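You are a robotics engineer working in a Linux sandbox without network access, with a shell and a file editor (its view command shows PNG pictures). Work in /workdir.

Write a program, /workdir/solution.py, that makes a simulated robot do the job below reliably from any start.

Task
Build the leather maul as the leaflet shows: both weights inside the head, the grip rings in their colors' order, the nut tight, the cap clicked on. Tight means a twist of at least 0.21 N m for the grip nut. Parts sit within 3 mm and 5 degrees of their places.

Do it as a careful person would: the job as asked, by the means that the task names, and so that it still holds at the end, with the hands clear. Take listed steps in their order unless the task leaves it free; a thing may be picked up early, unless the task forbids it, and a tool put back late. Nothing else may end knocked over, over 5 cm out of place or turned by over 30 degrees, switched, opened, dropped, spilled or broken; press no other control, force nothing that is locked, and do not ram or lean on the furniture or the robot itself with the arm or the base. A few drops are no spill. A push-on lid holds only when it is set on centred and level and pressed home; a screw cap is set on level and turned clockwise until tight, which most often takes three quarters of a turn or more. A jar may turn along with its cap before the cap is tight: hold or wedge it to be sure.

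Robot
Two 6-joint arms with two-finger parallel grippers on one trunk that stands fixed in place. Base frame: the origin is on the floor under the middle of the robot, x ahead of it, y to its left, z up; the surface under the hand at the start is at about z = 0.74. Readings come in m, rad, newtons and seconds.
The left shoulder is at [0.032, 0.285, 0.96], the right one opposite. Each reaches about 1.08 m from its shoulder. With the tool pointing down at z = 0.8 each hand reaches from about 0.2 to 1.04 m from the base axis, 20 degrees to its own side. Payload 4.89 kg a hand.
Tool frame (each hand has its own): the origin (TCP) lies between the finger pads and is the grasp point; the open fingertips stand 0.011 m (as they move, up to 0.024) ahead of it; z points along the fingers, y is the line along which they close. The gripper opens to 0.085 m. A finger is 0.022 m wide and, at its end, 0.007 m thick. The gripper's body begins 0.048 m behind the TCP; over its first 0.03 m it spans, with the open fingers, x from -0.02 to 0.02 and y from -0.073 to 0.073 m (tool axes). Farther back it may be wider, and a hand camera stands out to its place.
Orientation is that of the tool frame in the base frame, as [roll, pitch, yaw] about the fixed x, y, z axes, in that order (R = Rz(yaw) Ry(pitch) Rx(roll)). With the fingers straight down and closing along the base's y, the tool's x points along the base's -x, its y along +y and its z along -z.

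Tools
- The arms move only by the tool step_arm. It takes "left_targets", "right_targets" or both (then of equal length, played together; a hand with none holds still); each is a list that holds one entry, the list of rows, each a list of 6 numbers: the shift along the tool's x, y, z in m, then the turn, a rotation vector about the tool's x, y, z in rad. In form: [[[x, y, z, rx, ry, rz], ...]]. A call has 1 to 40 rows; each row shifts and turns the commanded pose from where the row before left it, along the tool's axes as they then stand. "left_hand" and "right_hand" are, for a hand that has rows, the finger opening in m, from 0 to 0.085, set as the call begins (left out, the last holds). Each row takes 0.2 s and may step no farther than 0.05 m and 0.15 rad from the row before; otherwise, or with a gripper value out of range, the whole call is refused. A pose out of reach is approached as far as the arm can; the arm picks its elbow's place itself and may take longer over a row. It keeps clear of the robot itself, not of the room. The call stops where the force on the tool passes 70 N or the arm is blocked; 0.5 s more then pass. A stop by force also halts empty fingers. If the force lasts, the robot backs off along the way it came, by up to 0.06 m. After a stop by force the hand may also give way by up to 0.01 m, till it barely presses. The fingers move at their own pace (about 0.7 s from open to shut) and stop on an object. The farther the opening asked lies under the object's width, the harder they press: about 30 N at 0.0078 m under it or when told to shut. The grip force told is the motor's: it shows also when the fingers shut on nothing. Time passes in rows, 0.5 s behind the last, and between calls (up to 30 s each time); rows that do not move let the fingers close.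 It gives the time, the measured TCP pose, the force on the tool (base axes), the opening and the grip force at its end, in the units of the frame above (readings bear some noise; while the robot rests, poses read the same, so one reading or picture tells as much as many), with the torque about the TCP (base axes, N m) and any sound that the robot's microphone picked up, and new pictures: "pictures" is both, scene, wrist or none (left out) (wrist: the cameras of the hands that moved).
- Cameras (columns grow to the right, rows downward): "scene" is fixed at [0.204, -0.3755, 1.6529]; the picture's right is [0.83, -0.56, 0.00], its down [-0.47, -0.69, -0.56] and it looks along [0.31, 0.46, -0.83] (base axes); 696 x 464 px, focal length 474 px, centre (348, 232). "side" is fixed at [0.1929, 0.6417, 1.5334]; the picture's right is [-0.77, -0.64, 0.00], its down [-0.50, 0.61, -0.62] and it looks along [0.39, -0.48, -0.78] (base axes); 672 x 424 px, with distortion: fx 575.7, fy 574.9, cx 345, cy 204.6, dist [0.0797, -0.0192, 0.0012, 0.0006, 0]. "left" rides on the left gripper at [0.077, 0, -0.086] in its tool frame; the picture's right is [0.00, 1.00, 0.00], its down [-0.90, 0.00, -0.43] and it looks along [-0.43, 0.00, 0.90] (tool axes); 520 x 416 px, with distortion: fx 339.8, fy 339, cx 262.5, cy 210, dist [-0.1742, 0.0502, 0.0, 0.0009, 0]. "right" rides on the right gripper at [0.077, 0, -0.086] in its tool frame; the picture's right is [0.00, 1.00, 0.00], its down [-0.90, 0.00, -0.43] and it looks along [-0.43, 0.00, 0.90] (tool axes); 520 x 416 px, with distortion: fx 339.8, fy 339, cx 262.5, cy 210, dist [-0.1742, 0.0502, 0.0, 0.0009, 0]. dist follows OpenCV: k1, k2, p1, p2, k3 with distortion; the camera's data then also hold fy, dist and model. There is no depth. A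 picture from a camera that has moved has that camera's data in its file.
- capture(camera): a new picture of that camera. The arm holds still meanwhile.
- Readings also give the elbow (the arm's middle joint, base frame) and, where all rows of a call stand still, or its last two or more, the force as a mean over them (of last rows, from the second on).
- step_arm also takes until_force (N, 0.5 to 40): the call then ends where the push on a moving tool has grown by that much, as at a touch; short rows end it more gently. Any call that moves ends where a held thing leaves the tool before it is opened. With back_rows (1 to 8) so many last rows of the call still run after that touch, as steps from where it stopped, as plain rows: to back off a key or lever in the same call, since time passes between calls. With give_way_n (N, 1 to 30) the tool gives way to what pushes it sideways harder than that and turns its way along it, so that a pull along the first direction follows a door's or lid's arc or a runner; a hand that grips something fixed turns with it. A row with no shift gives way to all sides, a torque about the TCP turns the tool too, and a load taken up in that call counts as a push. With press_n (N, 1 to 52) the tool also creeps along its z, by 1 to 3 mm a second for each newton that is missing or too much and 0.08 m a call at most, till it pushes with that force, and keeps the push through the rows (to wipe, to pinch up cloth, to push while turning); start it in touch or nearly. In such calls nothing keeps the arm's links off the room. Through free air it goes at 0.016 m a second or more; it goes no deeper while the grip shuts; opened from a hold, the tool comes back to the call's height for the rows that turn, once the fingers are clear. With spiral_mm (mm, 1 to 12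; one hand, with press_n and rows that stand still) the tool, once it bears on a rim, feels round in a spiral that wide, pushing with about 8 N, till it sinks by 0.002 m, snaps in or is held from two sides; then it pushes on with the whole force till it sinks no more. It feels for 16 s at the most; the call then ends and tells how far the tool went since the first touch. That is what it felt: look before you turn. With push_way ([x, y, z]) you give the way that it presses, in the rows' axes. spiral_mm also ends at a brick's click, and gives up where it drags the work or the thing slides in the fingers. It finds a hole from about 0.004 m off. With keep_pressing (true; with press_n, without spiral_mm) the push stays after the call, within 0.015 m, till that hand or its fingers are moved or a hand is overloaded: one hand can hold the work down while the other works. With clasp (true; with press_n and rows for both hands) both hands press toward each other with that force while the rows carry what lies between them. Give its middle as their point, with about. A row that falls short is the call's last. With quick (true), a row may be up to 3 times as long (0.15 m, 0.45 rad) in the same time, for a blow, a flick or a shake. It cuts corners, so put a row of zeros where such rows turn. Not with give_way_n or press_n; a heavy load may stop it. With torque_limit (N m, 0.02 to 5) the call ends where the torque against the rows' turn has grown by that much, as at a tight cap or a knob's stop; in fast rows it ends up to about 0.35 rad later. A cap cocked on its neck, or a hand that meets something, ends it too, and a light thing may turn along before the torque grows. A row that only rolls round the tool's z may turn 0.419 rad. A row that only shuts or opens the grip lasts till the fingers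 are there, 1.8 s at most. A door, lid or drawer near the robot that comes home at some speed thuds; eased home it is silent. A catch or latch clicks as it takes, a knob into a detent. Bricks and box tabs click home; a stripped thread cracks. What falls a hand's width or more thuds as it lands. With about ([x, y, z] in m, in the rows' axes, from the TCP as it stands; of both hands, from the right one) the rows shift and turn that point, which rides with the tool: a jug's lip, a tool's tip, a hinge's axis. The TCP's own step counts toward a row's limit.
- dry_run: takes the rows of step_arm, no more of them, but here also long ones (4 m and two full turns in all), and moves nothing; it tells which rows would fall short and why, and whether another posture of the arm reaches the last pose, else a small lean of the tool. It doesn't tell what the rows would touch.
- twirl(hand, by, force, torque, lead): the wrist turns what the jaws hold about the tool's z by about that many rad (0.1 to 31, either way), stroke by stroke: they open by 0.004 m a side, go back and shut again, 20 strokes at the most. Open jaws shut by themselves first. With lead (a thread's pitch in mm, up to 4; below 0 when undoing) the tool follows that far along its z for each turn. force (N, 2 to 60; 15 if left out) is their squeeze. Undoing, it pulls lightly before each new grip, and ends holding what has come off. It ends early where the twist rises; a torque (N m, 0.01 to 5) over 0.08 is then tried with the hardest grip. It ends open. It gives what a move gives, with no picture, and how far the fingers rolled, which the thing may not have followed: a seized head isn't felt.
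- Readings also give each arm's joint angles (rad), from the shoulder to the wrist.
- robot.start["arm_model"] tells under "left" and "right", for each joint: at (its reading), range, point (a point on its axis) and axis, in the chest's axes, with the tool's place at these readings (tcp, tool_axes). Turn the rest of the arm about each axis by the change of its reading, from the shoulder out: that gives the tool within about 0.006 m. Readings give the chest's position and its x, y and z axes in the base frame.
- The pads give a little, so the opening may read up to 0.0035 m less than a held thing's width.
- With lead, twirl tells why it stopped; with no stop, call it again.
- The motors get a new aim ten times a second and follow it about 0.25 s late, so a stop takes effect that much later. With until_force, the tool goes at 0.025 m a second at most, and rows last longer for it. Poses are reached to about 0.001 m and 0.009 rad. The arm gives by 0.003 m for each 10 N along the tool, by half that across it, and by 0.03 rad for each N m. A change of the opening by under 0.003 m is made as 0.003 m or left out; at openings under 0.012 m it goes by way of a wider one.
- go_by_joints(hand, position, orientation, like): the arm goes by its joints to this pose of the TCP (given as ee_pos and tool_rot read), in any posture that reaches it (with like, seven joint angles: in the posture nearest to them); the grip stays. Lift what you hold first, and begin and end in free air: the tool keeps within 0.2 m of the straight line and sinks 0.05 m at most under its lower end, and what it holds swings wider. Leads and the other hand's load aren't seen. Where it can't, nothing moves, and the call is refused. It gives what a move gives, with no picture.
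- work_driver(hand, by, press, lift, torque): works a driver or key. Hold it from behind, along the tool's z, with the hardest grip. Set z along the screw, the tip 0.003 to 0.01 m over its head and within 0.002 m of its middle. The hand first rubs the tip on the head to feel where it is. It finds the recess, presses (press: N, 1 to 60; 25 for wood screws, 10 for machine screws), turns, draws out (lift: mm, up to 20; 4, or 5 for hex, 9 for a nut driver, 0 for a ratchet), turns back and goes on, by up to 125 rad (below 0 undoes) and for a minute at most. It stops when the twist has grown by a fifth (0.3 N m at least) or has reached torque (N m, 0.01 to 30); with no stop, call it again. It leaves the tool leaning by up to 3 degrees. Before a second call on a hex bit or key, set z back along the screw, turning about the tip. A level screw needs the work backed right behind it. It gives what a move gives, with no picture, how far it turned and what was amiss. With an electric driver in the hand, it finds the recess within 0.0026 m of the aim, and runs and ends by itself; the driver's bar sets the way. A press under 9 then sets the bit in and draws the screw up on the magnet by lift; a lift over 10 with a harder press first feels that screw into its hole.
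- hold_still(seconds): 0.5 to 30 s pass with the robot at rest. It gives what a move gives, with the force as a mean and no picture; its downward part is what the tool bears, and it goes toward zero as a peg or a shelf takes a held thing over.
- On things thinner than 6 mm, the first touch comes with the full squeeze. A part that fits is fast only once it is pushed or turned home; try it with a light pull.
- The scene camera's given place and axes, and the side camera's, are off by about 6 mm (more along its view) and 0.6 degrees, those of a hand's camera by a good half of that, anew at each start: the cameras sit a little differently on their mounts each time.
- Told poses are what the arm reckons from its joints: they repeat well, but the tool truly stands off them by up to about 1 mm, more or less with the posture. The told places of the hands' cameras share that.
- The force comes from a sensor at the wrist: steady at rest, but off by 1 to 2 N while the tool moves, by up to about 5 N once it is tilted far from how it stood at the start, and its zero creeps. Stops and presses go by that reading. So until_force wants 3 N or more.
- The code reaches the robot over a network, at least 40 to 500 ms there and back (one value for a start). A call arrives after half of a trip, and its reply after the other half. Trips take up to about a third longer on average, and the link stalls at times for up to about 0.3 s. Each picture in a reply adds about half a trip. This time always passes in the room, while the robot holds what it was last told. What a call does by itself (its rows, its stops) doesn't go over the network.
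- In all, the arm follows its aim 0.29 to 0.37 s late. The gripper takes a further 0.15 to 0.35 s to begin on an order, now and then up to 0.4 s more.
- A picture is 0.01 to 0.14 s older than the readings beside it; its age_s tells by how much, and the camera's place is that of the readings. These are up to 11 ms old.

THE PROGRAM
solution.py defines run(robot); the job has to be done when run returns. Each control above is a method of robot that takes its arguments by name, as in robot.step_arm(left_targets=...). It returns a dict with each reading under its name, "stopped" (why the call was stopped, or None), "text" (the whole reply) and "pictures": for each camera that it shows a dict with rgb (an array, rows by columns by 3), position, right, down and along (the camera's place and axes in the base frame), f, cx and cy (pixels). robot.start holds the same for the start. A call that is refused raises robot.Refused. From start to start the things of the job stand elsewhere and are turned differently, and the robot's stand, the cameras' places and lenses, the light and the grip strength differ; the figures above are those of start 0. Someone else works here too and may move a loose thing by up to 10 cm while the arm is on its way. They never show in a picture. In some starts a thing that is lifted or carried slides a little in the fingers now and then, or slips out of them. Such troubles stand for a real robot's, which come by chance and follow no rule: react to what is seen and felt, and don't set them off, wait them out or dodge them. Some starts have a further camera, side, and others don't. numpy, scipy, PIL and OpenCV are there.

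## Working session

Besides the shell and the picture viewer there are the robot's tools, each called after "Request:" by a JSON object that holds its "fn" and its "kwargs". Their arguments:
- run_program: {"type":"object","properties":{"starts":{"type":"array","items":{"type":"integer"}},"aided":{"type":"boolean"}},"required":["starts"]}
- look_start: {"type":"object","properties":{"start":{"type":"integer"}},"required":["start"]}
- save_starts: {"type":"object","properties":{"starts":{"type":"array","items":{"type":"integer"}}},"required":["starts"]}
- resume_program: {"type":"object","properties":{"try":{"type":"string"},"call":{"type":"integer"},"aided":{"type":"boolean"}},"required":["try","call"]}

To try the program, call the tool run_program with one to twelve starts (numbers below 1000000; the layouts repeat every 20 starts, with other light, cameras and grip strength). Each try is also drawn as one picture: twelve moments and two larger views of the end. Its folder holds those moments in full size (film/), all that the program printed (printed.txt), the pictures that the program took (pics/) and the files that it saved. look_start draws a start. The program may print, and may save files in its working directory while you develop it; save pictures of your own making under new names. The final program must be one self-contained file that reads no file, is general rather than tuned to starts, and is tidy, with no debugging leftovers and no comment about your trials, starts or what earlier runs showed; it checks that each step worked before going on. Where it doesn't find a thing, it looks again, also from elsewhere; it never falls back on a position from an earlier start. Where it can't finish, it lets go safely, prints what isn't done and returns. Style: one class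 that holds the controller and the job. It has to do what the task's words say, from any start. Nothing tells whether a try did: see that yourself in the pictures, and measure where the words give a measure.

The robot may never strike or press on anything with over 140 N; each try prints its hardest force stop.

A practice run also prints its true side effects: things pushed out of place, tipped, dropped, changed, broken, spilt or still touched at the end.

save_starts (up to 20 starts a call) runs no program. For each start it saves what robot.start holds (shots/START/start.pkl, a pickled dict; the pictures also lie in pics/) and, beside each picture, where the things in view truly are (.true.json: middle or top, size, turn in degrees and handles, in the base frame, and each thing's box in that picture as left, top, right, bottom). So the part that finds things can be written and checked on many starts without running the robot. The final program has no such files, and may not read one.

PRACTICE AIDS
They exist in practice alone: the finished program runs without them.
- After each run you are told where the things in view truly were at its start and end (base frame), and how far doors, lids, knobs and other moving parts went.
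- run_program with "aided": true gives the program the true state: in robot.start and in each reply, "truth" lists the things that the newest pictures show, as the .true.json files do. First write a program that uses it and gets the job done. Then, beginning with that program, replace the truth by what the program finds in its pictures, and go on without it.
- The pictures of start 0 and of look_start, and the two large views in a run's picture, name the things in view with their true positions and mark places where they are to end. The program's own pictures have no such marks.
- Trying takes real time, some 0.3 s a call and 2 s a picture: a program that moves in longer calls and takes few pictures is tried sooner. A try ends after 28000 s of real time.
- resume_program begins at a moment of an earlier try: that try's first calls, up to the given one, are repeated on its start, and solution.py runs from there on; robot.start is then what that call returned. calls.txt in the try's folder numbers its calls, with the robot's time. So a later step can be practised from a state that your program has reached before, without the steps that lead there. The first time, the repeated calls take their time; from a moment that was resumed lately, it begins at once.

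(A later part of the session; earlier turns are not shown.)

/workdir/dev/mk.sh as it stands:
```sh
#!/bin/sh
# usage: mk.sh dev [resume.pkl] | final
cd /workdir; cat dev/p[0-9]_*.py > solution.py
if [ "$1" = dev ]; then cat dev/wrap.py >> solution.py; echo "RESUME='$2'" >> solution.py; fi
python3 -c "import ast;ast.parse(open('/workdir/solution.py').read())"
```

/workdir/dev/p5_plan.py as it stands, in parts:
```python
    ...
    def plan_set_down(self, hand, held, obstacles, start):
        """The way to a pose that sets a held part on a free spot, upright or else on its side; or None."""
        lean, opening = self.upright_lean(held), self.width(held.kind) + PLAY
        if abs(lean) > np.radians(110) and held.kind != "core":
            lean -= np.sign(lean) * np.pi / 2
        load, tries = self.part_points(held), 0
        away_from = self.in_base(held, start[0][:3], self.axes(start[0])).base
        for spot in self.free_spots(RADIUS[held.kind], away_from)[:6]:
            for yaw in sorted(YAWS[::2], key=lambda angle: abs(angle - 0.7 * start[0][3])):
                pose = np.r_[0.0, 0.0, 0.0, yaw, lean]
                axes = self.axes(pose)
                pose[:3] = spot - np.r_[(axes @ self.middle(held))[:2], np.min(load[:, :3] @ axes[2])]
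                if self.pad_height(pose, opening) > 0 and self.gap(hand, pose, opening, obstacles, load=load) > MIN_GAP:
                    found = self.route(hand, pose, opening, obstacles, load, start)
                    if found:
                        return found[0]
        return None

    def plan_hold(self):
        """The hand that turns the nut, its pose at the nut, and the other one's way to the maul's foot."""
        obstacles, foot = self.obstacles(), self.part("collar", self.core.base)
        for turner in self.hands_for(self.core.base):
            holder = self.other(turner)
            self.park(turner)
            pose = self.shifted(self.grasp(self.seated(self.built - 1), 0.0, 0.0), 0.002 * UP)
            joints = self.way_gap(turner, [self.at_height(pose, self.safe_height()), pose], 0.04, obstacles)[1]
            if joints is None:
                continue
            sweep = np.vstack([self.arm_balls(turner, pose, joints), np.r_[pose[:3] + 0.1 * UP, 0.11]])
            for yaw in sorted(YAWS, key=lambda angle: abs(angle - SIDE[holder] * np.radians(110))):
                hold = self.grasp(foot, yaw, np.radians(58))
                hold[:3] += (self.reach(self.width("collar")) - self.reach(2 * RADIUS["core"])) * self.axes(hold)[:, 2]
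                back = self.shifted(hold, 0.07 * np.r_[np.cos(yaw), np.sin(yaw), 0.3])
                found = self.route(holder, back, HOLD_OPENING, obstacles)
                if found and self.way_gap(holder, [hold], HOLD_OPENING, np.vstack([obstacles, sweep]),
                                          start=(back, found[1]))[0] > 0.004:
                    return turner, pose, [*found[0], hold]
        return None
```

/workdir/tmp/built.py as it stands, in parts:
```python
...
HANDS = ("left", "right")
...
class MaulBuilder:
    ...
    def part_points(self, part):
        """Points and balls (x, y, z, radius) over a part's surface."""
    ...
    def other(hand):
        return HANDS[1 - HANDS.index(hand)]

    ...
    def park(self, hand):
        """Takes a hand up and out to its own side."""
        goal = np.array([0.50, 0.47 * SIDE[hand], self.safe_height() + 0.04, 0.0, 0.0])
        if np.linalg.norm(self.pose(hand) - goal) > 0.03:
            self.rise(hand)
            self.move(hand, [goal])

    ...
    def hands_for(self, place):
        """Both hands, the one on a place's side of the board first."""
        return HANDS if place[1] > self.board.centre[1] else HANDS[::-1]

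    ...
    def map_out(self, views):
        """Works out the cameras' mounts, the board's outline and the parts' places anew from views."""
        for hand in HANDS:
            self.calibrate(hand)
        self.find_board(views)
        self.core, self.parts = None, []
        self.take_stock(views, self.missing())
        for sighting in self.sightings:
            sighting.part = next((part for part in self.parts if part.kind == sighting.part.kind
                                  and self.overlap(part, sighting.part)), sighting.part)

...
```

```bash
cd /workdir; cat dev/wrap.py dev/off.py
```

```text
# ---- development wrapper
import pickle, time, traceback, os
np.set_printoptions(precision=4, suppress=True, linewidth=200)
def _kind(name):
    return {'maul core':'core','maul weight':'weight','maul head':'head','brass collar':'collar','pommel disc':'pommel','grip nut':'nut','end cap':'cap'}.get(name,name.replace(' grip',''))
class Dev(MaulBuilder):
    def __init__(m, robot):
        m.f=open('log.txt','w'); m.calls=0; m.truth=None; m.events=[]
        super().__init__(robot)
    def log(m,*a): print(f"[{m.calls} {m.state.get('time',0):.0f}s]",*a,file=m.f,flush=True)
    def event(m,t): m.events.append(f'{m.calls}:{t}'); m.log('!!',t)
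    def extra(m):
        return ' | '.join(l for l in m.state['text'].split('\n') if not l.startswith(('left_','right_','chest','time','left joints','right joints','stops so')) and l)[:200]
    def command(m,hand,rows,opening=None,**o):
        r=super().command(hand,rows,opening,**o); m.calls+=1; s=m.state
        if 'pictures' in o: m.truth=s.get('truth')
        else: m.log('   ',hand[0],len(rows),o or '',m.pose(hand),'F',s[hand+'_force'],'op',s[hand+'_opening'],s[hand+'_finger_force'],m.extra())
        if 'heard' in s['text'] and 'press_n' not in o: m.event(m.extra())
        return r
    def look(m,hand):
        v=super().look(hand); v.call=m.calls
        pickle.dump(dict(hand=hand,state={k:x for k,x in m.state.items() if k!='pictures'},cam={k:x for k,x in m.state['pictures'][hand].items() if k!='rgb'},**m.snapshot()),open(f'v{m.calls:03d}.pkl','wb'))
        return v
    def snapshot(m): return {k:getattr(m,k) for k in('eye','mount','board','core','parts','held','built','tight','screwed','board_tint')}
    def err(m,p):
        c=p.base+p.axis*HEIGHT[p.kind]/2
        T=[t for t in m.truth or [] if _kind(t['name'])==p.kind]
        if not T: return ''
        t=min(T,key=lambda t:np.linalg.norm(t['centre']-c))
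        return f"err {(1000*(c-t['centre'])).round(1)} tilt {np.degrees(np.arccos(min(1,p.axis[2]))):.1f}/{t['tilt']}"
    def take_stock(m,views,wanted):
        t=time.process_time(); old=m.bodies(); r=super().take_stock(views,wanted)
        m.log('stock',len(views),'views',round(time.process_time()-t),'s missing',r,[f'{p.kind} {p.base.round(3)} {p.axis.round(2)} {p.rating:.2f}' for p in m.bodies() if hasattr(p,'rating') and not any(p is q for q in old) and (len(wanted)<5 or p.rating<0.6 or p.axis[2]<0.99)]); return r
    def feel_board(m): super().feel_board(); m.log('board top',m.board.top,m.board.centre,m.board.half); m.events.append(f'top {m.board.top:.4f}')
    def review(m,view,target=None):
        old=list(m.parts); r=super().review(view,target)
        gone=[p.kind for p in old if not any(p is q for q in m.parts)]
        if gone: m.event(f'gone {gone}')
        if target is not None: m.log('review',target.kind,m.rating([view],target,m.bodies(target)),m.err(target))
        return r
    def pick(m,part,hand,way): m.log('===== pick',part.kind,hand,np.degrees(way[-1][3:]).round(),part.base,part.axis); return super().pick(part,hand,way)
    def fit_held(m,view,held):
        h,s=super().fit_held(view,held); m.log('held',f'{s:.2f}','slid',(1000*(h.base-held.base)).round(1),m.err(m.in_base(h,*view.tool))); return h,s
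    def fit_maul(m,view,others=(),more=0):
        b=m.core.base; r=super().fit_maul(view,others,more); m.log('maul',r,f'{m.score(view,m.maul(more),[*m.parts,*others]):.2f}','moved',(1000*(m.core.base-b)).round(1),m.err(m.core))
        if not r: m.event('no maul')
        return r
    def lower(m,hand,yaw,height,aside=0.0):
        r=super().lower(hand,yaw,height,aside); m.log('lower met',r and round(1000*(r-height),1),'aim',round(height,4))
        if r and r>height+0.004: m.event(f'jam {ORDER[m.built]} at {r:.3f}')
        return r
    def rod_in_sight(m,hand):
        r=super().rod_in_sight(hand)
        if not r: m.event('rod not in sight')
        return r
    def height_on_rod(m,view,kind,low,high):
        h,s=super().height_on_rod(view,kind,low,high); m.log('seat',f'{s:.2f}',round(1000*(h-m.seat(m.built)),1),m.err(m.seated(m.built))); return h,s
    def search(m): m.event(f'search {m.missing()}'); return super().search()
    def set_down(m,hand): m.event('set down '+m.held[hand].kind); return super().set_down(hand)
    def let_go(m):
        import sys; m.event('TROUBLE '+str(sys.exc_info()[1])); return super().let_go()
    def add_next(m):
        pickle.dump({**m.snapshot(),'start':{k:x for k,x in m.robot.start.items() if k in('arm_model','chest axes','chest position')}},open(f'c{m.calls:03d}.pkl','wb')); return super().add_next()
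    def tighten(m):
        pickle.dump({**m.snapshot(),'start':{k:x for k,x in m.robot.start.items() if k in('arm_model','chest axes','chest position')}},open(f'c{m.calls:03d}.pkl','wb')); m.log('===== tighten'); return super().tighten()
class Proxy:
    def __init__(s,r): s.r=r; s.start=r.start; s.Refused=r.Refused; s.step_arm=r.step_arm
    def twirl(s,**k):
        st=s.m.state=s.r.twirl(**k); s.m.calls+=1; s.m.log('twirl',k,s.m.pose(k['hand']),st[k['hand']+'_wrist_torque'],s.m.extra()); return st
def run(robot):
    p=Proxy(robot)
    if RESUME:
        d=pickle.load(open(RESUME,'rb')); p.start={**robot.start,**d.pop('start'),'pictures':{h:{'position':np.zeros(3)} for h in HANDS}}
    m=p.m=Dev(p)
    if RESUME:
        m.__dict__.update(d); m.survey=lambda:None; m.calibrate=lambda h:None; m.calls=int(RESUME[-7:-4])
    try: m.build()
    except Exception:
        m.log(traceback.format_exc()); print('CRASH',traceback.format_exc()[-300:])
    print('built',m.built,'tight',m.tight,'t',round(m.state['time']),'cpu',round(time.process_time()),'; '.join(m.events)[:600])
"""offline harness: saved pictures -> views"""
import json,glob,os,sys,types,numpy as np,cv2
from scipy.spatial.transform import Rotation as Rot
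np.set_printoptions(precision=2,suppress=True,linewidth=170)
def module(parts=None):
    fs=parts or sorted(glob.glob('/workdir/dev/p[0-9]_*.py'))
    src=''.join(open(f).read() for f in fs)
    open('/workdir/tmp/built.py','w').write(src)
    M=types.ModuleType('built'); exec(compile(src,'/workdir/tmp/built.py','exec'),M.__dict__); return M
S=module()
def kind(name):
    return {'maul core':'core','maul weight':'weight','maul head':'head','brass collar':'collar','pommel disc':'pommel','grip nut':'nut','end cap':'cap'}.get(name,name.replace(' grip',''))
def builder():
    m=S.MaulBuilder.__new__(S.MaulBuilder); m.mount={}; m.board_tint={}; m.sightings=[]; m.state={}; m.eye={h:np.array([0.077,0,-0.086]) for h in S.HANDS}; m.tight=False; m.built=0; m.parts=[]; m.core=None; m.stack=[]
    m.board=types.SimpleNamespace(top=0.752); return m
CAM=np.array([[0,1,0],[-np.cos(np.radians(25.4)),0,-np.sin(np.radians(25.4))],[-np.sin(np.radians(25.4)),0,np.cos(np.radians(25.4))]]).T
def shots(run):
    if os.path.exists(run+'/shots.json'):
        sh=json.load(open(run+'/shots.json'))
        for i,x in enumerate(sh): x['file']=f'{run}/shot{i:03d}.png'; x['i']=i
        return sh
    out=[]
    n=int(run.split('start')[-1])%20; th={}
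    for f in glob.glob(f'/workdir/shots/{n}/pics/*.true.json'):
        for t in json.load(open(f))['things']: th[(t['name'],tuple(t['centre']))]=t
    for i,f in enumerate(sorted(glob.glob(run+'/pics/*.png'))):
        if '/000_' in f: continue
        c=json.load(open(f[:-4]+'.json')); A=np.array([c['right'],c['down'],c['along']]).T@CAM.T
        out.append(dict(tag='survey',hand=f[:-4].split('_')[-1],cam=c,file=f,i=i,opening=0.085,rot=list(Rot.from_matrix(A).as_euler('xyz')),truth=list(th.values()),n=0))
    return out
def view(m,x):
    A=Rot.from_euler('xyz',x['rot']).as_matrix(); h=x['hand']
    m.state[h+'_tool_rot']=x['rot']; m.state[h+'_ee_pos']=np.array(x['cam']['position'])-A@[0.077,0,-0.086]
    m.state[h+'_opening']=x['opening']
    v=m.view_of({**x['cam'],'rgb':cv2.imread(x['file'])[...,::-1]},h); v.shot=x; v.tool=m.tool(h); return v
def truth(m,x):
    out=[]
    for t in x['truth']:
        k=kind(t['name'])
        if k in S.HEIGHT:
            p=m.part(k,np.array(t['centre'])-[0,0,S.HEIGHT[k]/2]); p.tilt=t['tilt']
            if abs(p.base[2]-0.752)<0.0012: p.base[2]=0.752
            out.append(p)
    return out
def draw(m,v,groups,scale=3,crop=None,others=(),gamma=0.7):
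    im=(255*(np.clip(cv2.imread(v.shot['file']) if hasattr(v,'shot') else v.image[...,::-1],0,255)/255.)**gamma).astype(np.uint8)
    im=cv2.resize(im,None,fx=scale,fy=scale,interpolation=cv2.INTER_CUBIC)
    im[cv2.resize(v.free,None,fx=scale,fy=scale,interpolation=0)==0,0]=140
    for g in groups:
        o=m.outline(v,g,others)
        for p,w in zip(o.pixels,o.weights):
            cv2.circle(im,tuple(int(a) for a in np.round((p+0.5)*scale-0.5)),0 if scale<4 else 1,(0,255,0) if w>0.9 else (255,255,0),-1)
    if crop: im=im[crop[1]*scale:crop[3]*scale,crop[0]*scale:crop[2]*scale]
    return im
def true_view(m,run,x):
    import pickle
    global MOUNTS
    if 'MOUNTS' not in globals(): MOUNTS=pickle.load(open('/workdir/tmp/mounts.pkl','rb'))
    m.mount={h:MOUNTS[run][h][0] for h in S.HANDS}
    v=view(m,x); b=MOUNTS[run][x['hand']][1]; v.place=v.place+b; v.tool=(v.tool[0]+b,v.tool[1]); return v
def R(n,k='010'): return f'/workdir/runs/{k}_start{n}'
def twists(shift=(),turn=()):
    return [np.r_[s,0,0,0] for s in shift]+[np.r_[0,0,0,t] for t in turn]
def load(run,call):
    """builder and view as they were at a look of a dev run"""
    import pickle
    d=pickle.load(open(f'{run}/v{call:03d}.pkl','rb')); m=builder(); h=d.pop('hand'); cam=d.pop('cam'); m.__dict__.update(d); m.lost_near=None
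    m.robot=types.SimpleNamespace(start=pickle.load(open(sorted(glob.glob(run+'/c*.pkl'))[0],'rb'))['start']) if glob.glob(run+'/c*.pkl') else None
    f=[x for x in sorted(glob.glob(run+'/pics/*.png')) if '/000_' not in x][calls(run).index(call)-len(calls(run))]
    v=m.view_of({**cam,'rgb':cv2.imread(f)[...,::-1]},h); v.shot={'file':f}
    return m,v
def calls(run): return [int(f[-7:-4]) for f in sorted(glob.glob(run+'/v*.pkl'))]
def run_dir(k,n): return f'/workdir/runs/{k:03d}_start{n}'
```

```bash
cd /workdir; python3 - <<'E'
import re
p='dev/p5_plan.py'; s=open(p).read()
s=s.replace("""        for turner in self.hands_for(self.core.base):
            holder = self.other(turner)
            self.park(turner)
""","""        for hand in HANDS:
            self.park(hand)
        for turner in self.hands_for(self.core.base):
            holder = self.other(turner)
""")
s=s.replace("load, tries = self.part_points(held), 0","load = self.part_points(held)")
open(p,'w').write(s)
E
OMP_NUM_THREADS=1 timeout 500 python3 dev/fake.py 7 0 2>&1 | tail -8; sh dev/mk.sh dev; nproc
```

```text
7 15 sim 449 cpu 48 corR35 DOWN weiL53 weiL53 heaL53 colR53 blaL15 broR0 creR0 redL15 redR0 creR0 broR53 blaR0 pomR0 nutL15 capR15 DOWN capR0
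0 15 sim 391 cpu 14 weiR53 weiL53 heaL53 colR53 blaR0 broR0 creR0 redL0 redR0 creR0 broR0 blaR0 pomR15 nutR0 capL0
2
```

Request:
{"fn": "run_program", "kwargs": {"starts": [24,25,27,34,35,23,28,30,31,32,33,22], "aided": true}}

```text
start 24: the program ran to its end; ended at 1235 s after 358 calls; force stops 0; side effects: none; picture: runs/013_start24/film.png
truly, at the start (base frame, m): maul core middle [0.632, -0.011, 0.863], turned 26.0 degrees; maul weight middle [0.625, 0.067, 0.762], turned 55.0 degrees; maul weight middle [0.586, 0.249, 0.762], turned 28.0 degrees; maul head middle [0.653, 0.352, 0.782], turned -104.0 degrees; brass collar middle [0.727, 0.253, 0.757], turned -56.0 degrees; black grip ring middle [0.714, 0.093, 0.759], turned 143.0 degrees; brown grip ring middle [0.523, -0.224, 0.755], turned -17.0 degrees; cream grip ring middle [0.717, -0.334, 0.759], turned -8.0 degrees; red grip ring middle [0.563, -0.098, 0.759], turned 16.0 degrees; red grip ring middle [0.725, -0.228, 0.759], turned 96.0 degrees; cream grip ring middle [0.555, -0.153, 0.759], turned -76.0 degrees; brown grip ring middle [0.762, -0.053, 0.759], turned -52.0 degrees; black grip ring middle [0.585, -0.34, 0.759], turned 51.0 degrees; pommel disc middle [0.712, 0.015, 0.757], turned -32.0 degrees; grip nut middle [0.791, 0.138, 0.759], turned 81.0 degrees; end cap middle [0.828, 0.016, 0.76], turned -65.0 degrees
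truly, at the end (base frame, m): maul core middle [0.631, -0.011, 0.863], turned 24.0 degrees; maul weight middle [0.631, -0.012, 0.79], turned 69.0 degrees; maul weight middle [0.631, -0.012, 0.77], turned 102.0 degrees; maul head middle [0.631, -0.011, 0.79], turned -76.0 degrees; brass collar middle [0.631, -0.011, 0.825], turned -57.0 degrees; black grip ring middle [0.631, -0.011, 0.931], turned 142.0 degrees; brown grip ring middle [0.631, -0.011, 0.917], turned 149.0 degrees; cream grip ring middle [0.631, -0.011, 0.904], turned -3.0 degrees; red grip ring middle [0.631, -0.011, 0.89], turned 12.0 degrees; red grip ring middle [0.631, -0.012, 0.877], turned 97.0 degrees; cream grip ring middle [0.631, -0.012, 0.864], turned -83.0 degrees; brown grip ring middle [0.631, -0.012, 0.85], turned -49.0 degrees; black grip ring middle [0.631, -0.011, 0.837], turned 44.0 degrees; pommel disc middle [0.631, -0.011, 0.943], turned -16.0 degrees; grip nut middle [0.631, -0.011, 0.955], turned -2.0 degrees; end cap middle [0.631, -0.011, 0.973], turned -35.0 degrees
built 15 tight True t 1235 cpu 60 top 0.7518; 115:heard: thud | stopped in row 14 (right hand): the held thing left the tool; the commanded pose is now the measured one; 115:TROUBLE the cream ring slipped out of the fingers; 115:search ['cream ring']; 185:set down brown ring; 259:TROUBLE the controller broke the call off; the robot may have moved; 277:TROUBLE the nut does not come tight; 295:TROUBLE the nut does not come tight; 313:TROUBLE the nut does not come tight; 336:set down cap

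start 25: the program ran to its end; ended at 349 s after 103 calls; force stops 0; side effects: none; picture: runs/013_start25/film.png
truly, at the start (base frame, m): maul core middle [0.596, -0.092, 0.863], turned 170.0 degrees; maul weight middle [0.577, -0.008, 0.762], turned -7.0 degrees; maul weight middle [0.574, 0.168, 0.762], turned 63.0 degrees; maul head middle [0.606, 0.311, 0.782], turned 75.0 degrees; brass collar middle [0.698, -0.062, 0.757], turned 93.0 degrees; black grip ring middle [0.67, 0.101, 0.759], turned 124.0 degrees; brown grip ring middle [0.573, -0.427, 0.759], turned 131.0 degrees; cream grip ring middle [0.763, -0.288, 0.759], turned 135.0 degrees; red grip ring middle [0.522, -0.209, 0.755], turned -50.0 degrees; red grip ring middle [0.712, -0.441, 0.759], turned -83.0 degrees; cream grip ring middle [0.62, -0.268, 0.759], turned -83.0 degrees; brown grip ring middle [0.827, 0.029, 0.759], turned -81.0 degrees; black grip ring middle [0.628, -0.354, 0.759], turned 83.0 degrees; pommel disc middle [0.729, 0.004, 0.757], turned -115.0 degrees; grip nut middle [0.696, -0.179, 0.759], turned -81.0 degrees; end cap middle [0.746, -0.115, 0.76], turned 122.0 degrees
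truly, at the end (base frame, m): maul core middle [0.598, -0.09, 0.863], turned 169.0 degrees; maul weight middle [0.577, -0.008, 0.762], turned -7.0 degrees; maul weight middle [0.598, -0.089, 0.77], turned 78.0 degrees; maul head middle [0.606, 0.311, 0.782], turned 75.0 degrees; brass collar middle [0.698, -0.062, 0.757], turned 93.0 degrees; black grip ring middle [0.67, 0.101, 0.759], turned 124.0 degrees; brown grip ring middle [0.573, -0.427, 0.759], turned 131.0 degrees; cream grip ring middle [0.763, -0.288, 0.759], turned 135.0 degrees; red grip ring middle [0.522, -0.209, 0.755], turned -50.0 degrees; red grip ring middle [0.712, -0.441, 0.759], turned -83.0 degrees; cream grip ring middle [0.62, -0.268, 0.759], turned -83.0 degrees; brown grip ring middle [0.827, 0.029, 0.759], turned -81.0 degrees; black grip ring middle [0.628, -0.354, 0.759], turned 83.0 degrees; pommel disc middle [0.729, 0.004, 0.757], turned -115.0 degrees; grip nut middle [0.696, -0.179, 0.759], turned -81.0 degrees; end cap middle [0.746, -0.115, 0.76], turned 122.0 degrees
Not finished: the fingers met something beside the weight. Still to do: weight, head, collar, black ring, brown ring, cream ring, red ring, red ring, cream ring, brown ring, black ring, pommel, nut, cap, tightening the nut.
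built 1 tight False t 349 cpu 96 top 0.7518; 22:gone ['weight']; 22:TROUBLE the weight is no longer where it was; 23:search ['weight', 'black ring']; 30:TROUBLE the fingers met something beside the weight; 31:search []; 53:TROUBLE the fingers met something beside the weight; 54:search []; 61:TROUBLE the fingers met something beside the weight; 62:search []; 69:TROUBLE the fingers met something beside the weight; 70:search []; 77:TROUBLE the fingers met something beside the weight; 78:search []; 85:TROUBLE the fingers met something beside the weight; 86:search []; 93:TROUBLE the fingers met something beside the weight; 94:sear

start 27: the program ran to its end; ended at 924 s after 292 calls; force stops 0; side effects: none; picture: runs/013_start27/film.png
truly, at the start (base frame, m): maul core middle [0.44, -0.143, 0.756], turned -102.0 degrees; maul weight middle [0.656, 0.102, 0.762], turned -136.0 degrees; maul weight middle [0.642, 0.216, 0.762], turned -90.0 degrees; maul head middle [0.726, 0.355, 0.782], turned 97.0 degrees; brass collar middle [0.756, -0.026, 0.757], turned -88.0 degrees; black grip ring middle [0.816, 0.148, 0.759], turned -149.0 degrees; brown grip ring middle [0.644, -0.262, 0.759], turned 123.0 degrees; cream grip ring middle [0.789, -0.376, 0.759], turned -127.0 degrees; red grip ring middle [0.597, 0.121, 0.759], turned -79.0 degrees; red grip ring middle [0.814, -0.284, 0.759], turned 17.0 degrees; cream grip ring middle [0.68, -0.056, 0.759], turned -158.0 degrees; brown grip ring middle [0.866, -0.172, 0.759], turned -47.0 degrees; black grip ring middle [0.698, -0.401, 0.759], turned 151.0 degrees; pommel disc middle [0.722, 0.051, 0.757], turned -156.0 degrees; grip nut middle [0.738, 0.199, 0.759], turned -138.0 degrees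; end cap middle [0.812, -0.12, 0.76], turned 129.0 degrees
truly, at the end (base frame, m): maul core middle [0.718, -0.172, 0.863], turned -105.0 degrees; maul weight middle [0.718, -0.171, 0.79], turned -106.0 degrees; maul weight middle [0.718, -0.172, 0.77], turned -30.0 degrees; maul head middle [0.718, -0.172, 0.79], turned 126.0 degrees; brass collar middle [0.718, -0.172, 0.825], turned -103.0 degrees; black grip ring middle [0.718, -0.172, 0.837], turned -103.0 degrees; brown grip ring middle [0.718, -0.172, 0.917], turned 122.0 degrees; cream grip ring middle [0.718, -0.172, 0.864], turned -109.0 degrees; red grip ring middle [0.718, -0.172, 0.877], turned 1.0 degrees; red grip ring middle [0.718, -0.172, 0.891], turned 12.0 degrees; cream grip ring middle [0.718, -0.172, 0.904], turned -160.0 degrees; brown grip ring middle [0.718, -0.172, 0.85], turned -19.0 degrees; black grip ring middle [0.718, -0.172, 0.931], turned 150.0 degrees; pommel disc middle [0.718, -0.172, 0.943], turned -157.0 degrees; grip nut middle [0.718, -0.172, 0.955], turned -103.0 degrees; end cap middle [0.718, -0.172, 0.973], turned 144.0 degrees
built 15 tight True t 924 cpu 103 top 0.7519; 21:TROUBLE the core is no longer where it was; 22:search ['core']; 32:set down core; 272:set down cap

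start 34: the program ran to its end; ended at 807 s after 284 calls; force stops 0; side effects: none; picture: runs/013_start34/film.png
truly, at the start (base frame, m): maul core middle [0.56, 0.024, 0.863], turned -54.0 degrees; maul weight middle [0.604, 0.095, 0.762], turned 79.0 degrees; maul weight middle [0.503, 0.212, 0.754], turned 93.0 degrees; maul head middle [0.557, 0.298, 0.782], turned -173.0 degrees; brass collar middle [0.764, 0.125, 0.757], turned 117.0 degrees; black grip ring middle [0.691, 0.063, 0.759], turned -40.0 degrees; brown grip ring middle [0.626, -0.332, 0.759], turned -90.0 degrees; cream grip ring middle [0.764, -0.239, 0.759], turned 154.0 degrees; red grip ring middle [0.624, 0.159, 0.759], turned 39.0 degrees; red grip ring middle [0.744, -0.392, 0.759], turned -77.0 degrees; cream grip ring middle [0.606, -0.184, 0.759], turned -11.0 degrees; brown grip ring middle [0.758, -0.172, 0.759], turned -10.0 degrees; black grip ring middle [0.641, -0.413, 0.759], turned -59.0 degrees; pommel disc middle [0.814, 0.188, 0.757], turned 6.0 degrees; grip nut middle [0.705, 0.002, 0.759], turned -6.0 degrees; end cap middle [0.753, -0.047, 0.76], turned 89.0 degrees
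truly, at the end (base frame, m): maul core middle [0.558, 0.02, 0.863], turned -55.0 degrees; maul weight middle [0.558, 0.02, 0.77], turned 49.0 degrees; maul weight middle [0.558, 0.02, 0.79], turned -150.0 degrees; maul head middle [0.558, 0.02, 0.79], turned 128.0 degrees; brass collar middle [0.558, 0.02, 0.825], turned 117.0 degrees; black grip ring middle [0.558, 0.02, 0.931], turned -42.0 degrees; brown grip ring middle [0.558, 0.02, 0.85], turned -93.0 degrees; cream grip ring middle [0.558, 0.02, 0.904], turned 157.0 degrees; red grip ring middle [0.558, 0.02, 0.89], turned 41.0 degrees; red grip ring middle [0.558, 0.02, 0.877], turned -72.0 degrees; cream grip ring middle [0.558, 0.02, 0.863], turned -18.0 degrees; brown grip ring middle [0.558, 0.02, 0.917], turned -16.0 degrees; black grip ring middle [0.558, 0.02, 0.837], turned -63.0 degrees; pommel disc middle [0.558, 0.02, 0.943], turned 4.0 degrees; grip nut middle [0.558, 0.02, 0.955], turned -77.0 degrees; end cap middle [0.558, 0.02, 0.973], turned 104.0 degrees
built 15 tight True t 807 cpu 52 top 0.7514; 39:set down weight; 175:jam cream ring at 0.194; 179:jam cream ring at 0.194; 190:heard: thud | stopped in row 12 (right hand): the held thing left the tool; the commanded pose is now the measured one; 190:TROUBLE the brown ring slipped out of the fingers; 190:search ['brown ring']

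start 35: the program ran to its end; ended at 1149 s after 319 calls; force stops 0; side effects: none; picture: runs/013_start35/film.png
truly, at the start (base frame, m): maul core middle [0.604, 0.175, 0.863], turned 115.0 degrees; maul weight middle [0.56, 0.056, 0.762], turned -168.0 degrees; maul weight middle [0.625, 0.295, 0.762], turned -90.0 degrees; maul head middle [0.571, 0.445, 0.782], turned 126.0 degrees; brass collar middle [0.716, 0.206, 0.757], turned 11.0 degrees; black grip ring middle [0.809, -0.122, 0.759], turned 59.0 degrees; brown grip ring middle [0.579, -0.208, 0.759], turned -180.0 degrees; cream grip ring middle [0.718, -0.141, 0.759], turned -16.0 degrees; red grip ring middle [0.631, 0.02, 0.759], turned -27.0 degrees; red grip ring middle [0.799, -0.204, 0.759], turned -161.0 degrees; cream grip ring middle [0.522, -0.109, 0.755], turned -50.0 degrees; brown grip ring middle [0.832, 0.176, 0.759], turned 127.0 degrees; black grip ring middle [0.597, -0.259, 0.759], turned 167.0 degrees; pommel disc middle [0.729, 0.107, 0.757], turned 104.0 degrees; grip nut middle [0.677, 0.306, 0.759], turned -172.0 degrees; end cap middle [0.779, 0.014, 0.76], turned -158.0 degrees
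truly, at the end (base frame, m): maul core middle [0.602, 0.174, 0.863], turned 116.0 degrees; maul weight middle [0.602, 0.173, 0.77], turned -121.0 degrees; maul weight middle [0.602, 0.174, 0.79], turned -134.0 degrees; maul head middle [0.602, 0.174, 0.79], turned 138.0 degrees; brass collar middle [0.602, 0.173, 0.825], turned -2.0 degrees; black grip ring middle [0.602, 0.174, 0.931], turned 58.0 degrees; brown grip ring middle [0.602, 0.174, 0.85], turned -178.0 degrees; cream grip ring middle [0.602, 0.174, 0.864], turned -17.0 degrees; red grip ring middle [0.602, 0.173, 0.89], turned -31.0 degrees; red grip ring middle [0.602, 0.174, 0.877], turned -169.0 degrees; cream grip ring middle [0.602, 0.174, 0.904], turned -90.0 degrees; brown grip ring middle [0.602, 0.174, 0.917], turned 127.0 degrees; black grip ring middle [0.602, 0.174, 0.837], turned 173.0 degrees; pommel disc middle [0.602, 0.174, 0.943], turned 103.0 degrees; grip nut middle [0.602, 0.174, 0.955], turned 129.0 degrees; end cap middle [0.602, 0.174, 0.973], turned -144.0 degrees
built 15 tight True t 1149 cpu 48 top 0.7518; 90:heard: thud; 159:set down cream ring; 248:TROUBLE the controller broke the call off; the robot may have moved; 266:TROUBLE the nut does not come tight; 284:TROUBLE the nut does not come tight

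start 23: the program ran to its end; ended at 1425 s after 351 calls; force stops 0; side effects: none; picture: runs/013_start23/film.png
truly, at the start (base frame, m): maul core middle [0.605, 0.075, 0.863], turned -47.0 degrees; maul weight middle [0.572, 0.181, 0.762], turned -69.0 degrees; maul weight middle [0.593, 0.262, 0.762], turned 115.0 degrees; maul head middle [0.666, 0.341, 0.782], turned 158.0 degrees; brass collar middle [0.73, 0.109, 0.757], turned -28.0 degrees; black grip ring middle [0.691, -0.02, 0.759], turned -111.0 degrees; brown grip ring middle [0.583, -0.291, 0.759], turned 100.0 degrees; cream grip ring middle [0.762, -0.255, 0.759], turned 107.0 degrees; red grip ring middle [0.607, -0.1, 0.759], turned -161.0 degrees; red grip ring middle [0.783, -0.326, 0.759], turned -91.0 degrees; cream grip ring middle [0.603, -0.01, 0.759], turned 179.0 degrees; brown grip ring middle [0.707, 0.04, 0.759], turned -73.0 degrees; black grip ring middle [0.593, -0.2, 0.759], turned 12.0 degrees; pommel disc middle [0.71, 0.255, 0.757], turned -90.0 degrees; grip nut middle [0.816, 0.17, 0.759], turned 59.0 degrees; end cap middle [0.82, 0.253, 0.76], turned -153.0 degrees
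truly, at the end (base frame, m): maul core middle [0.609, 0.075, 0.863], turned -48.0 degrees; maul weight middle [0.609, 0.075, 0.79], turned -27.0 degrees; maul weight middle [0.609, 0.075, 0.77], turned 113.0 degrees; maul head middle [0.609, 0.075, 0.79], turned -159.0 degrees; brass collar middle [0.609, 0.075, 0.825], turned -45.0 degrees; black grip ring middle [0.609, 0.075, 0.931], turned -112.0 degrees; brown grip ring middle [0.609, 0.075, 0.85], turned 105.0 degrees; cream grip ring middle [0.609, 0.075, 0.863], turned 105.0 degrees; red grip ring middle [0.609, 0.075, 0.877], turned -169.0 degrees; red grip ring middle [0.609, 0.075, 0.89], turned -93.0 degrees; cream grip ring middle [0.609, 0.075, 0.904], turned 163.0 degrees; brown grip ring middle [0.609, 0.075, 0.917], turned -75.0 degrees; black grip ring middle [0.609, 0.075, 0.837], turned 51.0 degrees; pommel disc middle [0.609, 0.075, 0.943], turned -92.0 degrees; grip nut middle [0.609, 0.075, 0.955], turned -19.0 degrees; end cap middle [0.82, 0.253, 0.76], turned -153.0 degrees
Not finished: the nut does not come tight. Still to do: cap, tightening the nut.
built 14 tight False t 1425 cpu 45 top 0.7519; 240:TROUBLE the controller broke the call off; the robot may have moved; 258:TROUBLE the nut does not come tight; 276:TROUBLE the nut does not come tight; 294:TROUBLE the nut does not come tight; 312:TROUBLE the nut does not come tight; 330:TROUBLE the nut does not come tight; 348:TROUBLE the nut does not come tight; 349:TROUBLE the nut does not come tight

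start 28: the program ran to its end; ended at 803 s after 264 calls; force stops 0; side effects: none; picture: runs/013_start28/film.png
truly, at the start (base frame, m): maul core middle [0.514, 0.086, 0.863], turned 104.0 degrees; maul weight middle [0.54, 0.232, 0.762], turned 36.0 degrees; maul weight middle [0.598, 0.283, 0.762], turned -172.0 degrees; maul head middle [0.541, 0.395, 0.782], turned 71.0 degrees; brass collar middle [0.777, 0.172, 0.757], turned -170.0 degrees; black grip ring middle [0.672, 0.027, 0.759], turned -20.0 degrees; brown grip ring middle [0.551, -0.157, 0.759], turned -113.0 degrees; cream grip ring middle [0.735, -0.161, 0.759], turned -68.0 degrees; red grip ring middle [0.522, 0.012, 0.759], turned 76.0 degrees; red grip ring middle [0.727, -0.293, 0.759], turned 177.0 degrees; cream grip ring middle [0.509, -0.096, 0.759], turned 84.0 degrees; brown grip ring middle [0.706, 0.14, 0.759], turned 179.0 degrees; black grip ring middle [0.515, -0.272, 0.759], turned 13.0 degrees; pommel disc middle [0.623, 0.143, 0.757], turned -99.0 degrees; grip nut middle [0.773, 0.252, 0.759], turned -159.0 degrees; end cap middle [0.759, 0.074, 0.76], turned 144.0 degrees
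truly, at the end (base frame, m): maul core middle [0.515, 0.086, 0.863], turned 103.0 degrees; maul weight middle [0.515, 0.086, 0.77], turned 19.0 degrees; maul weight middle [0.515, 0.086, 0.79], turned -159.0 degrees; maul head middle [0.515, 0.086, 0.79], turned 99.0 degrees; brass collar middle [0.514, 0.087, 0.825], turned 147.0 degrees; black grip ring middle [0.514, 0.087, 0.931], turned -22.0 degrees; brown grip ring middle [0.514, 0.086, 0.85], turned -113.0 degrees; cream grip ring middle [0.514, 0.086, 0.864], turned -83.0 degrees; red grip ring middle [0.514, 0.087, 0.877], turned 89.0 degrees; red grip ring middle [0.514, 0.086, 0.891], turned 179.0 degrees; cream grip ring middle [0.514, 0.086, 0.904], turned 74.0 degrees; brown grip ring middle [0.514, 0.087, 0.917], turned 174.0 degrees; black grip ring middle [0.515, 0.086, 0.837], turned 19.0 degrees; pommel disc middle [0.514, 0.087, 0.943], turned -102.0 degrees; grip nut middle [0.515, 0.086, 0.955], turned 159.0 degrees; end cap middle [0.515, 0.086, 0.973], turned 137.0 degrees
built 15 tight True t 803 cpu 38 top 0.7522; 59:jam head at 0.048; 254:heard: snap | stopped in row 6 (left hand): the force on the tool changed by as much as was asked; the commanded pose now lies on the row's line, as far along as the tool got

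start 30: the program ran to its end; ended at 736 s after 269 calls; force stops 0; side effects: none; picture: runs/013_start30/film.png
truly, at the start (base frame, m): maul core middle [0.489, 0.178, 0.863], turned 165.0 degrees; maul weight middle [0.554, -0.027, 0.762], turned 11.0 degrees; maul weight middle [0.492, 0.244, 0.762], turned -8.0 degrees; maul head middle [0.602, 0.299, 0.782], turned 25.0 degrees; brass collar middle [0.734, 0.081, 0.757], turned -55.0 degrees; black grip ring middle [0.767, -0.063, 0.759], turned 76.0 degrees; brown grip ring middle [0.528, -0.275, 0.759], turned 76.0 degrees; cream grip ring middle [0.693, -0.26, 0.759], turned -78.0 degrees; red grip ring middle [0.585, -0.075, 0.759], turned -90.0 degrees; red grip ring middle [0.755, -0.219, 0.759], turned 63.0 degrees; cream grip ring middle [0.543, -0.141, 0.759], turned 18.0 degrees; brown grip ring middle [0.663, -0.168, 0.759], turned 14.0 degrees; black grip ring middle [0.535, -0.215, 0.759], turned 5.0 degrees; pommel disc middle [0.6, 0.173, 0.757], turned 74.0 degrees; grip nut middle [0.671, 0.097, 0.759], turned -173.0 degrees; end cap middle [0.739, 0.009, 0.76], turned -151.0 degrees
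truly, at the end (base frame, m): maul core middle [0.491, 0.176, 0.863], turned 166.0 degrees; maul weight middle [0.491, 0.176, 0.79], turned -4.0 degrees; maul weight middle [0.491, 0.176, 0.77], turned -23.0 degrees; maul head middle [0.492, 0.176, 0.79], turned 40.0 degrees; brass collar middle [0.491, 0.176, 0.825], turned -26.0 degrees; black grip ring middle [0.491, 0.176, 0.837], turned 73.0 degrees; brown grip ring middle [0.491, 0.176, 0.85], turned 73.0 degrees; cream grip ring middle [0.491, 0.176, 0.904], turned -75.0 degrees; red grip ring middle [0.491, 0.176, 0.877], turned -85.0 degrees; red grip ring middle [0.491, 0.176, 0.89], turned 64.0 degrees; cream grip ring middle [0.491, 0.176, 0.864], turned 14.0 degrees; brown grip ring middle [0.491, 0.176, 0.917], turned 15.0 degrees; black grip ring middle [0.491, 0.176, 0.931], turned 6.0 degrees; pommel disc middle [0.491, 0.176, 0.943], turned 74.0 degrees; grip nut middle [0.491, 0.176, 0.955], turned 121.0 degrees; end cap middle [0.491, 0.176, 0.973], turned -151.0 degrees
built 15 tight True t 736 cpu 60 top 0.7521; 213:gone ['nut']; 213:TROUBLE the nut is no longer where it was; 214:search ['nut']; 259:heard: snap | stopped in row 6 (left hand): the force on the tool changed by as much as was asked; the commanded pose now lies on the row's line, as far along as the tool got

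start 31: the program ran to its end; ended at 732 s after 257 calls; force stops 0; side effects: none; picture: runs/013_start31/film.png
truly, at the start (base frame, m): maul core middle [0.578, -0.165, 0.863], turned 18.0 degrees; maul weight middle [0.499, 0.094, 0.762], turned 90.0 degrees; maul weight middle [0.551, 0.134, 0.762], turned -173.0 degrees; maul head middle [0.529, 0.249, 0.782], turned 155.0 degrees; brass collar middle [0.753, -0.08, 0.757], turned -54.0 degrees; black grip ring middle [0.758, 0.012, 0.759], turned -72.0 degrees; brown grip ring middle [0.581, -0.434, 0.759], turned -3.0 degrees; cream grip ring middle [0.742, -0.424, 0.759], turned -8.0 degrees; red grip ring middle [0.491, -0.167, 0.759], turned 9.0 degrees; red grip ring middle [0.679, -0.315, 0.759], turned 151.0 degrees; cream grip ring middle [0.577, -0.058, 0.759], turned -92.0 degrees; brown grip ring middle [0.781, -0.151, 0.759], turned 157.0 degrees; black grip ring middle [0.491, -0.316, 0.759], turned -12.0 degrees; pommel disc middle [0.703, 0.114, 0.757], turned 64.0 degrees; grip nut middle [0.724, -0.192, 0.759], turned 5.0 degrees; end cap middle [0.702, 0.021, 0.76], turned -16.0 degrees
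truly, at the end (base frame, m): maul core middle [0.578, -0.163, 0.863], turned 18.0 degrees; maul weight middle [0.578, -0.163, 0.77], turned -165.0 degrees; maul weight middle [0.578, -0.164, 0.79], turned -143.0 degrees; maul head middle [0.578, -0.164, 0.79], turned -160.0 degrees; brass collar middle [0.578, -0.164, 0.825], turned -26.0 degrees; black grip ring middle [0.578, -0.164, 0.931], turned -73.0 degrees; brown grip ring middle [0.578, -0.164, 0.85], turned -2.0 degrees; cream grip ring middle [0.578, -0.163, 0.864], turned -32.0 degrees; red grip ring middle [0.578, -0.164, 0.89], turned 29.0 degrees; red grip ring middle [0.578, -0.163, 0.877], turned 154.0 degrees; cream grip ring middle [0.578, -0.164, 0.904], turned -74.0 degrees; brown grip ring middle [0.578, -0.164, 0.917], turned 157.0 degrees; black grip ring middle [0.579, -0.163, 0.837], turned -5.0 degrees; pommel disc middle [0.578, -0.164, 0.943], turned 65.0 degrees; grip nut middle [0.578, -0.163, 0.955], turned -41.0 degrees; end cap middle [0.578, -0.163, 0.973], turned -32.0 degrees
built 15 tight True t 732 cpu 40 top 0.7517

start 32: the program ran to its end; ended at 882 s after 274 calls; force stops 0; side effects: none; picture: runs/013_start32/film.png
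truly, at the start (base frame, m): maul core middle [0.711, 0.061, 0.863], turned 170.0 degrees; maul weight middle [0.651, 0.196, 0.762], turned 50.0 degrees; maul weight middle [0.706, 0.233, 0.762], turned -47.0 degrees; maul head middle [0.659, 0.356, 0.782], turned -71.0 degrees; brass collar middle [0.896, 0.194, 0.757], turned 119.0 degrees; black grip ring middle [0.867, 0.019, 0.759], turned -37.0 degrees; brown grip ring middle [0.64, -0.282, 0.759], turned -41.0 degrees; cream grip ring middle [0.814, -0.341, 0.759], turned 159.0 degrees; red grip ring middle [0.706, -0.097, 0.759], turned -124.0 degrees; red grip ring middle [0.863, -0.237, 0.759], turned 115.0 degrees; cream grip ring middle [0.687, -0.16, 0.759], turned 130.0 degrees; brown grip ring middle [0.855, -0.176, 0.759], turned -29.0 degrees; black grip ring middle [0.725, -0.352, 0.759], turned 73.0 degrees; pommel disc middle [0.799, 0.018, 0.757], turned -123.0 degrees; grip nut middle [0.828, 0.23, 0.759], turned 104.0 degrees; end cap middle [0.903, 0.075, 0.76], turned -46.0 degrees
truly, at the end (base frame, m): maul core middle [0.71, 0.064, 0.863], turned 171.0 degrees; maul head middle [0.71, 0.064, 0.79], turned -26.0 degrees; brass collar middle [0.71, 0.064, 0.825], turned 75.0 degrees; black grip ring middle [0.71, 0.064, 0.836], turned -69.0 degrees; brown grip ring middle [0.71, 0.064, 0.917], turned -41.0 degrees; cream grip ring middle [0.71, 0.064, 0.904], turned 161.0 degrees; red grip ring middle [0.71, 0.064, 0.877], turned -125.0 degrees; red grip ring middle [0.71, 0.064, 0.89], turned 113.0 degrees; cream grip ring middle [0.71, 0.064, 0.863], turned 136.0 degrees; brown grip ring middle [0.71, 0.064, 0.85], turned -27.0 degrees; black grip ring middle [0.71, 0.064,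 0.931], turned 75.0 degrees; pommel disc middle [0.71, 0.064, 0.942], turned -138.0 degrees; grip nut middle [0.71, 0.064, 0.955], turned -61.0 degrees; end cap middle [0.71, 0.064, 0.973], turned -76.0 degrees; blue t-shirt middle [0.732, -0.569, 0.772], its own corners (two of the hem, then the upper outer ends) [[0.811, -0.565, 0.741], [0.739, -0.573, 0.741], [0.683, -0.471, 0.741], [0.787, -0.646, 0.741]], the middle of its top edge [0.648, -0.547, 0.745], 20% lying open
built 15 tight True t 882 cpu 59 top 0.7524; 22:gone ['weight']; 33:search ['weight']; 253:set down cap

start 33: the program ran to its end; ended at 752 s after 266 calls; force stops 0; side effects: none; picture: runs/013_start33/film.png
truly, at the start (base frame, m): maul core middle [0.621, 0.032, 0.863], turned 46.0 degrees; maul weight middle [0.632, 0.118, 0.762], turned 122.0 degrees; maul weight middle [0.599, 0.24, 0.762], turned 88.0 degrees; maul head middle [0.593, 0.307, 0.782], turned 50.0 degrees; brass collar middle [0.854, -0.113, 0.757], turned 156.0 degrees; black grip ring middle [0.82, -0.035, 0.759], turned 130.0 degrees; brown grip ring middle [0.622, -0.332, 0.759], turned -133.0 degrees; cream grip ring middle [0.79, -0.328, 0.759], turned -163.0 degrees; red grip ring middle [0.662, -0.081, 0.759], turned -149.0 degrees; red grip ring middle [0.774, -0.192, 0.759], turned -73.0 degrees; cream grip ring middle [0.621, -0.139, 0.759], turned -164.0 degrees; brown grip ring middle [0.833, -0.176, 0.759], turned 80.0 degrees; black grip ring middle [0.691, -0.224, 0.759], turned -10.0 degrees; pommel disc middle [0.846, 0.241, 0.757], turned -110.0 degrees; grip nut middle [0.706, 0.022, 0.759], turned 32.0 degrees; end cap middle [0.823, 0.069, 0.76], turned 152.0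 degrees
truly, at the end (base frame, m): maul core middle [0.622, 0.032, 0.863], turned 46.0 degrees; maul weight middle [0.622, 0.032, 0.77], turned 152.0 degrees; maul weight middle [0.622, 0.032, 0.79], turned 163.0 degrees; maul head middle [0.621, 0.032, 0.79], turned 95.0 degrees; brass collar middle [0.622, 0.032, 0.825], turned -171.0 degrees; black grip ring middle [0.622, 0.032, 0.837], turned 159.0 degrees; brown grip ring middle [0.622, 0.032, 0.85], turned -133.0 degrees; cream grip ring middle [0.621, 0.032, 0.864], turned 176.0 degrees; red grip ring middle [0.622, 0.032, 0.891], turned -136.0 degrees; red grip ring middle [0.622, 0.032, 0.877], turned -71.0 degrees; cream grip ring middle [0.622, 0.032, 0.904], turned -179.0 degrees; brown grip ring middle [0.622, 0.032, 0.917], turned 79.0 degrees; black grip ring middle [0.622, 0.032, 0.931], turned -11.0 degrees; pommel disc middle [0.622, 0.032, 0.943], turned -109.0 degrees; grip nut middle [0.622, 0.032, 0.955], turned -19.0 degrees; end cap middle [0.622, 0.032, 0.973], turned 136.0 degrees
built 15 tight True t 752 cpu 40 top 0.7517; 112:gone ['cream ring']; 112:TROUBLE the cream ring is no longer where it was; 113:search ['cream ring']

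start 22: the program ran to its end; ended at 805 s after 273 calls; force stops 0; side effects: none; picture: runs/013_start22/film.png
truly, at the start (base frame, m): maul core middle [0.63, -0.118, 0.863], turned -104.0 degrees; maul weight middle [0.565, 0.07, 0.762], turned 84.0 degrees; maul weight middle [0.587, 0.258, 0.762], turned 47.0 degrees; maul head middle [0.558, 0.367, 0.782], turned -99.0 degrees; brass collar middle [0.702, -0.103, 0.757], turned -8.0 degrees; black grip ring middle [0.732, -0.003, 0.759], turned -135.0 degrees; brown grip ring middle [0.556, -0.224, 0.759], turned 129.0 degrees; cream grip ring middle [0.733, -0.338, 0.759], turned 68.0 degrees; red grip ring middle [0.553, -0.145, 0.759], turned -105.0 degrees; red grip ring middle [0.785, -0.272, 0.759], turned -33.0 degrees; cream grip ring middle [0.57, -0.043, 0.759], turned 176.0 degrees; brown grip ring middle [0.768, 0.065, 0.759], turned -23.0 degrees; black grip ring middle [0.624, -0.263, 0.759], turned 61.0 degrees; pommel disc middle [0.796, 0.232, 0.757], turned 7.0 degrees; grip nut middle [0.686, 0.111, 0.759], turned 95.0 degrees; end cap middle [0.836, -0.065, 0.76], turned 9.0 degrees
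truly, at the end (base frame, m): maul core middle [0.632, -0.118, 0.863], turned -103.0 degrees; maul weight middle [0.632, -0.119, 0.77], turned 55.0 degrees; maul weight middle [0.632, -0.119, 0.79], turned 107.0 degrees; maul head middle [0.633, -0.118, 0.79], turned -76.0 degrees; brass collar middle [0.633, -0.119, 0.825], turned -7.0 degrees; black grip ring middle [0.632, -0.118, 0.931], turned -121.0 degrees; brown grip ring middle [0.632, -0.118, 0.85], turned 128.0 degrees; cream grip ring middle [0.632, -0.119, 0.864], turned 65.0 degrees; red grip ring middle [0.632, -0.118, 0.877], turned -107.0 degrees; red grip ring middle [0.632, -0.118, 0.89], turned -27.0 degrees; cream grip ring middle [0.632, -0.118, 0.904], turned 174.0 degrees; brown grip ring middle [0.632, -0.118, 0.917], turned -8.0 degrees; black grip ring middle [0.633, -0.119, 0.837], turned 50.0 degrees; pommel disc middle [0.632, -0.118, 0.943], turned 6.0 degrees; grip nut middle [0.632, -0.118, 0.955], turned 25.0 degrees; end cap middle [0.632, -0.118, 0.973], turned 9.0 degrees
built 15 tight True t 805 cpu 46 top 0.7522; 58:heard: thud | stopped in row 7 (left hand): the held thing left the tool; the commanded pose is now the measured one; 58:TROUBLE the head slipped out of the fingers; 58:search ['head']
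```

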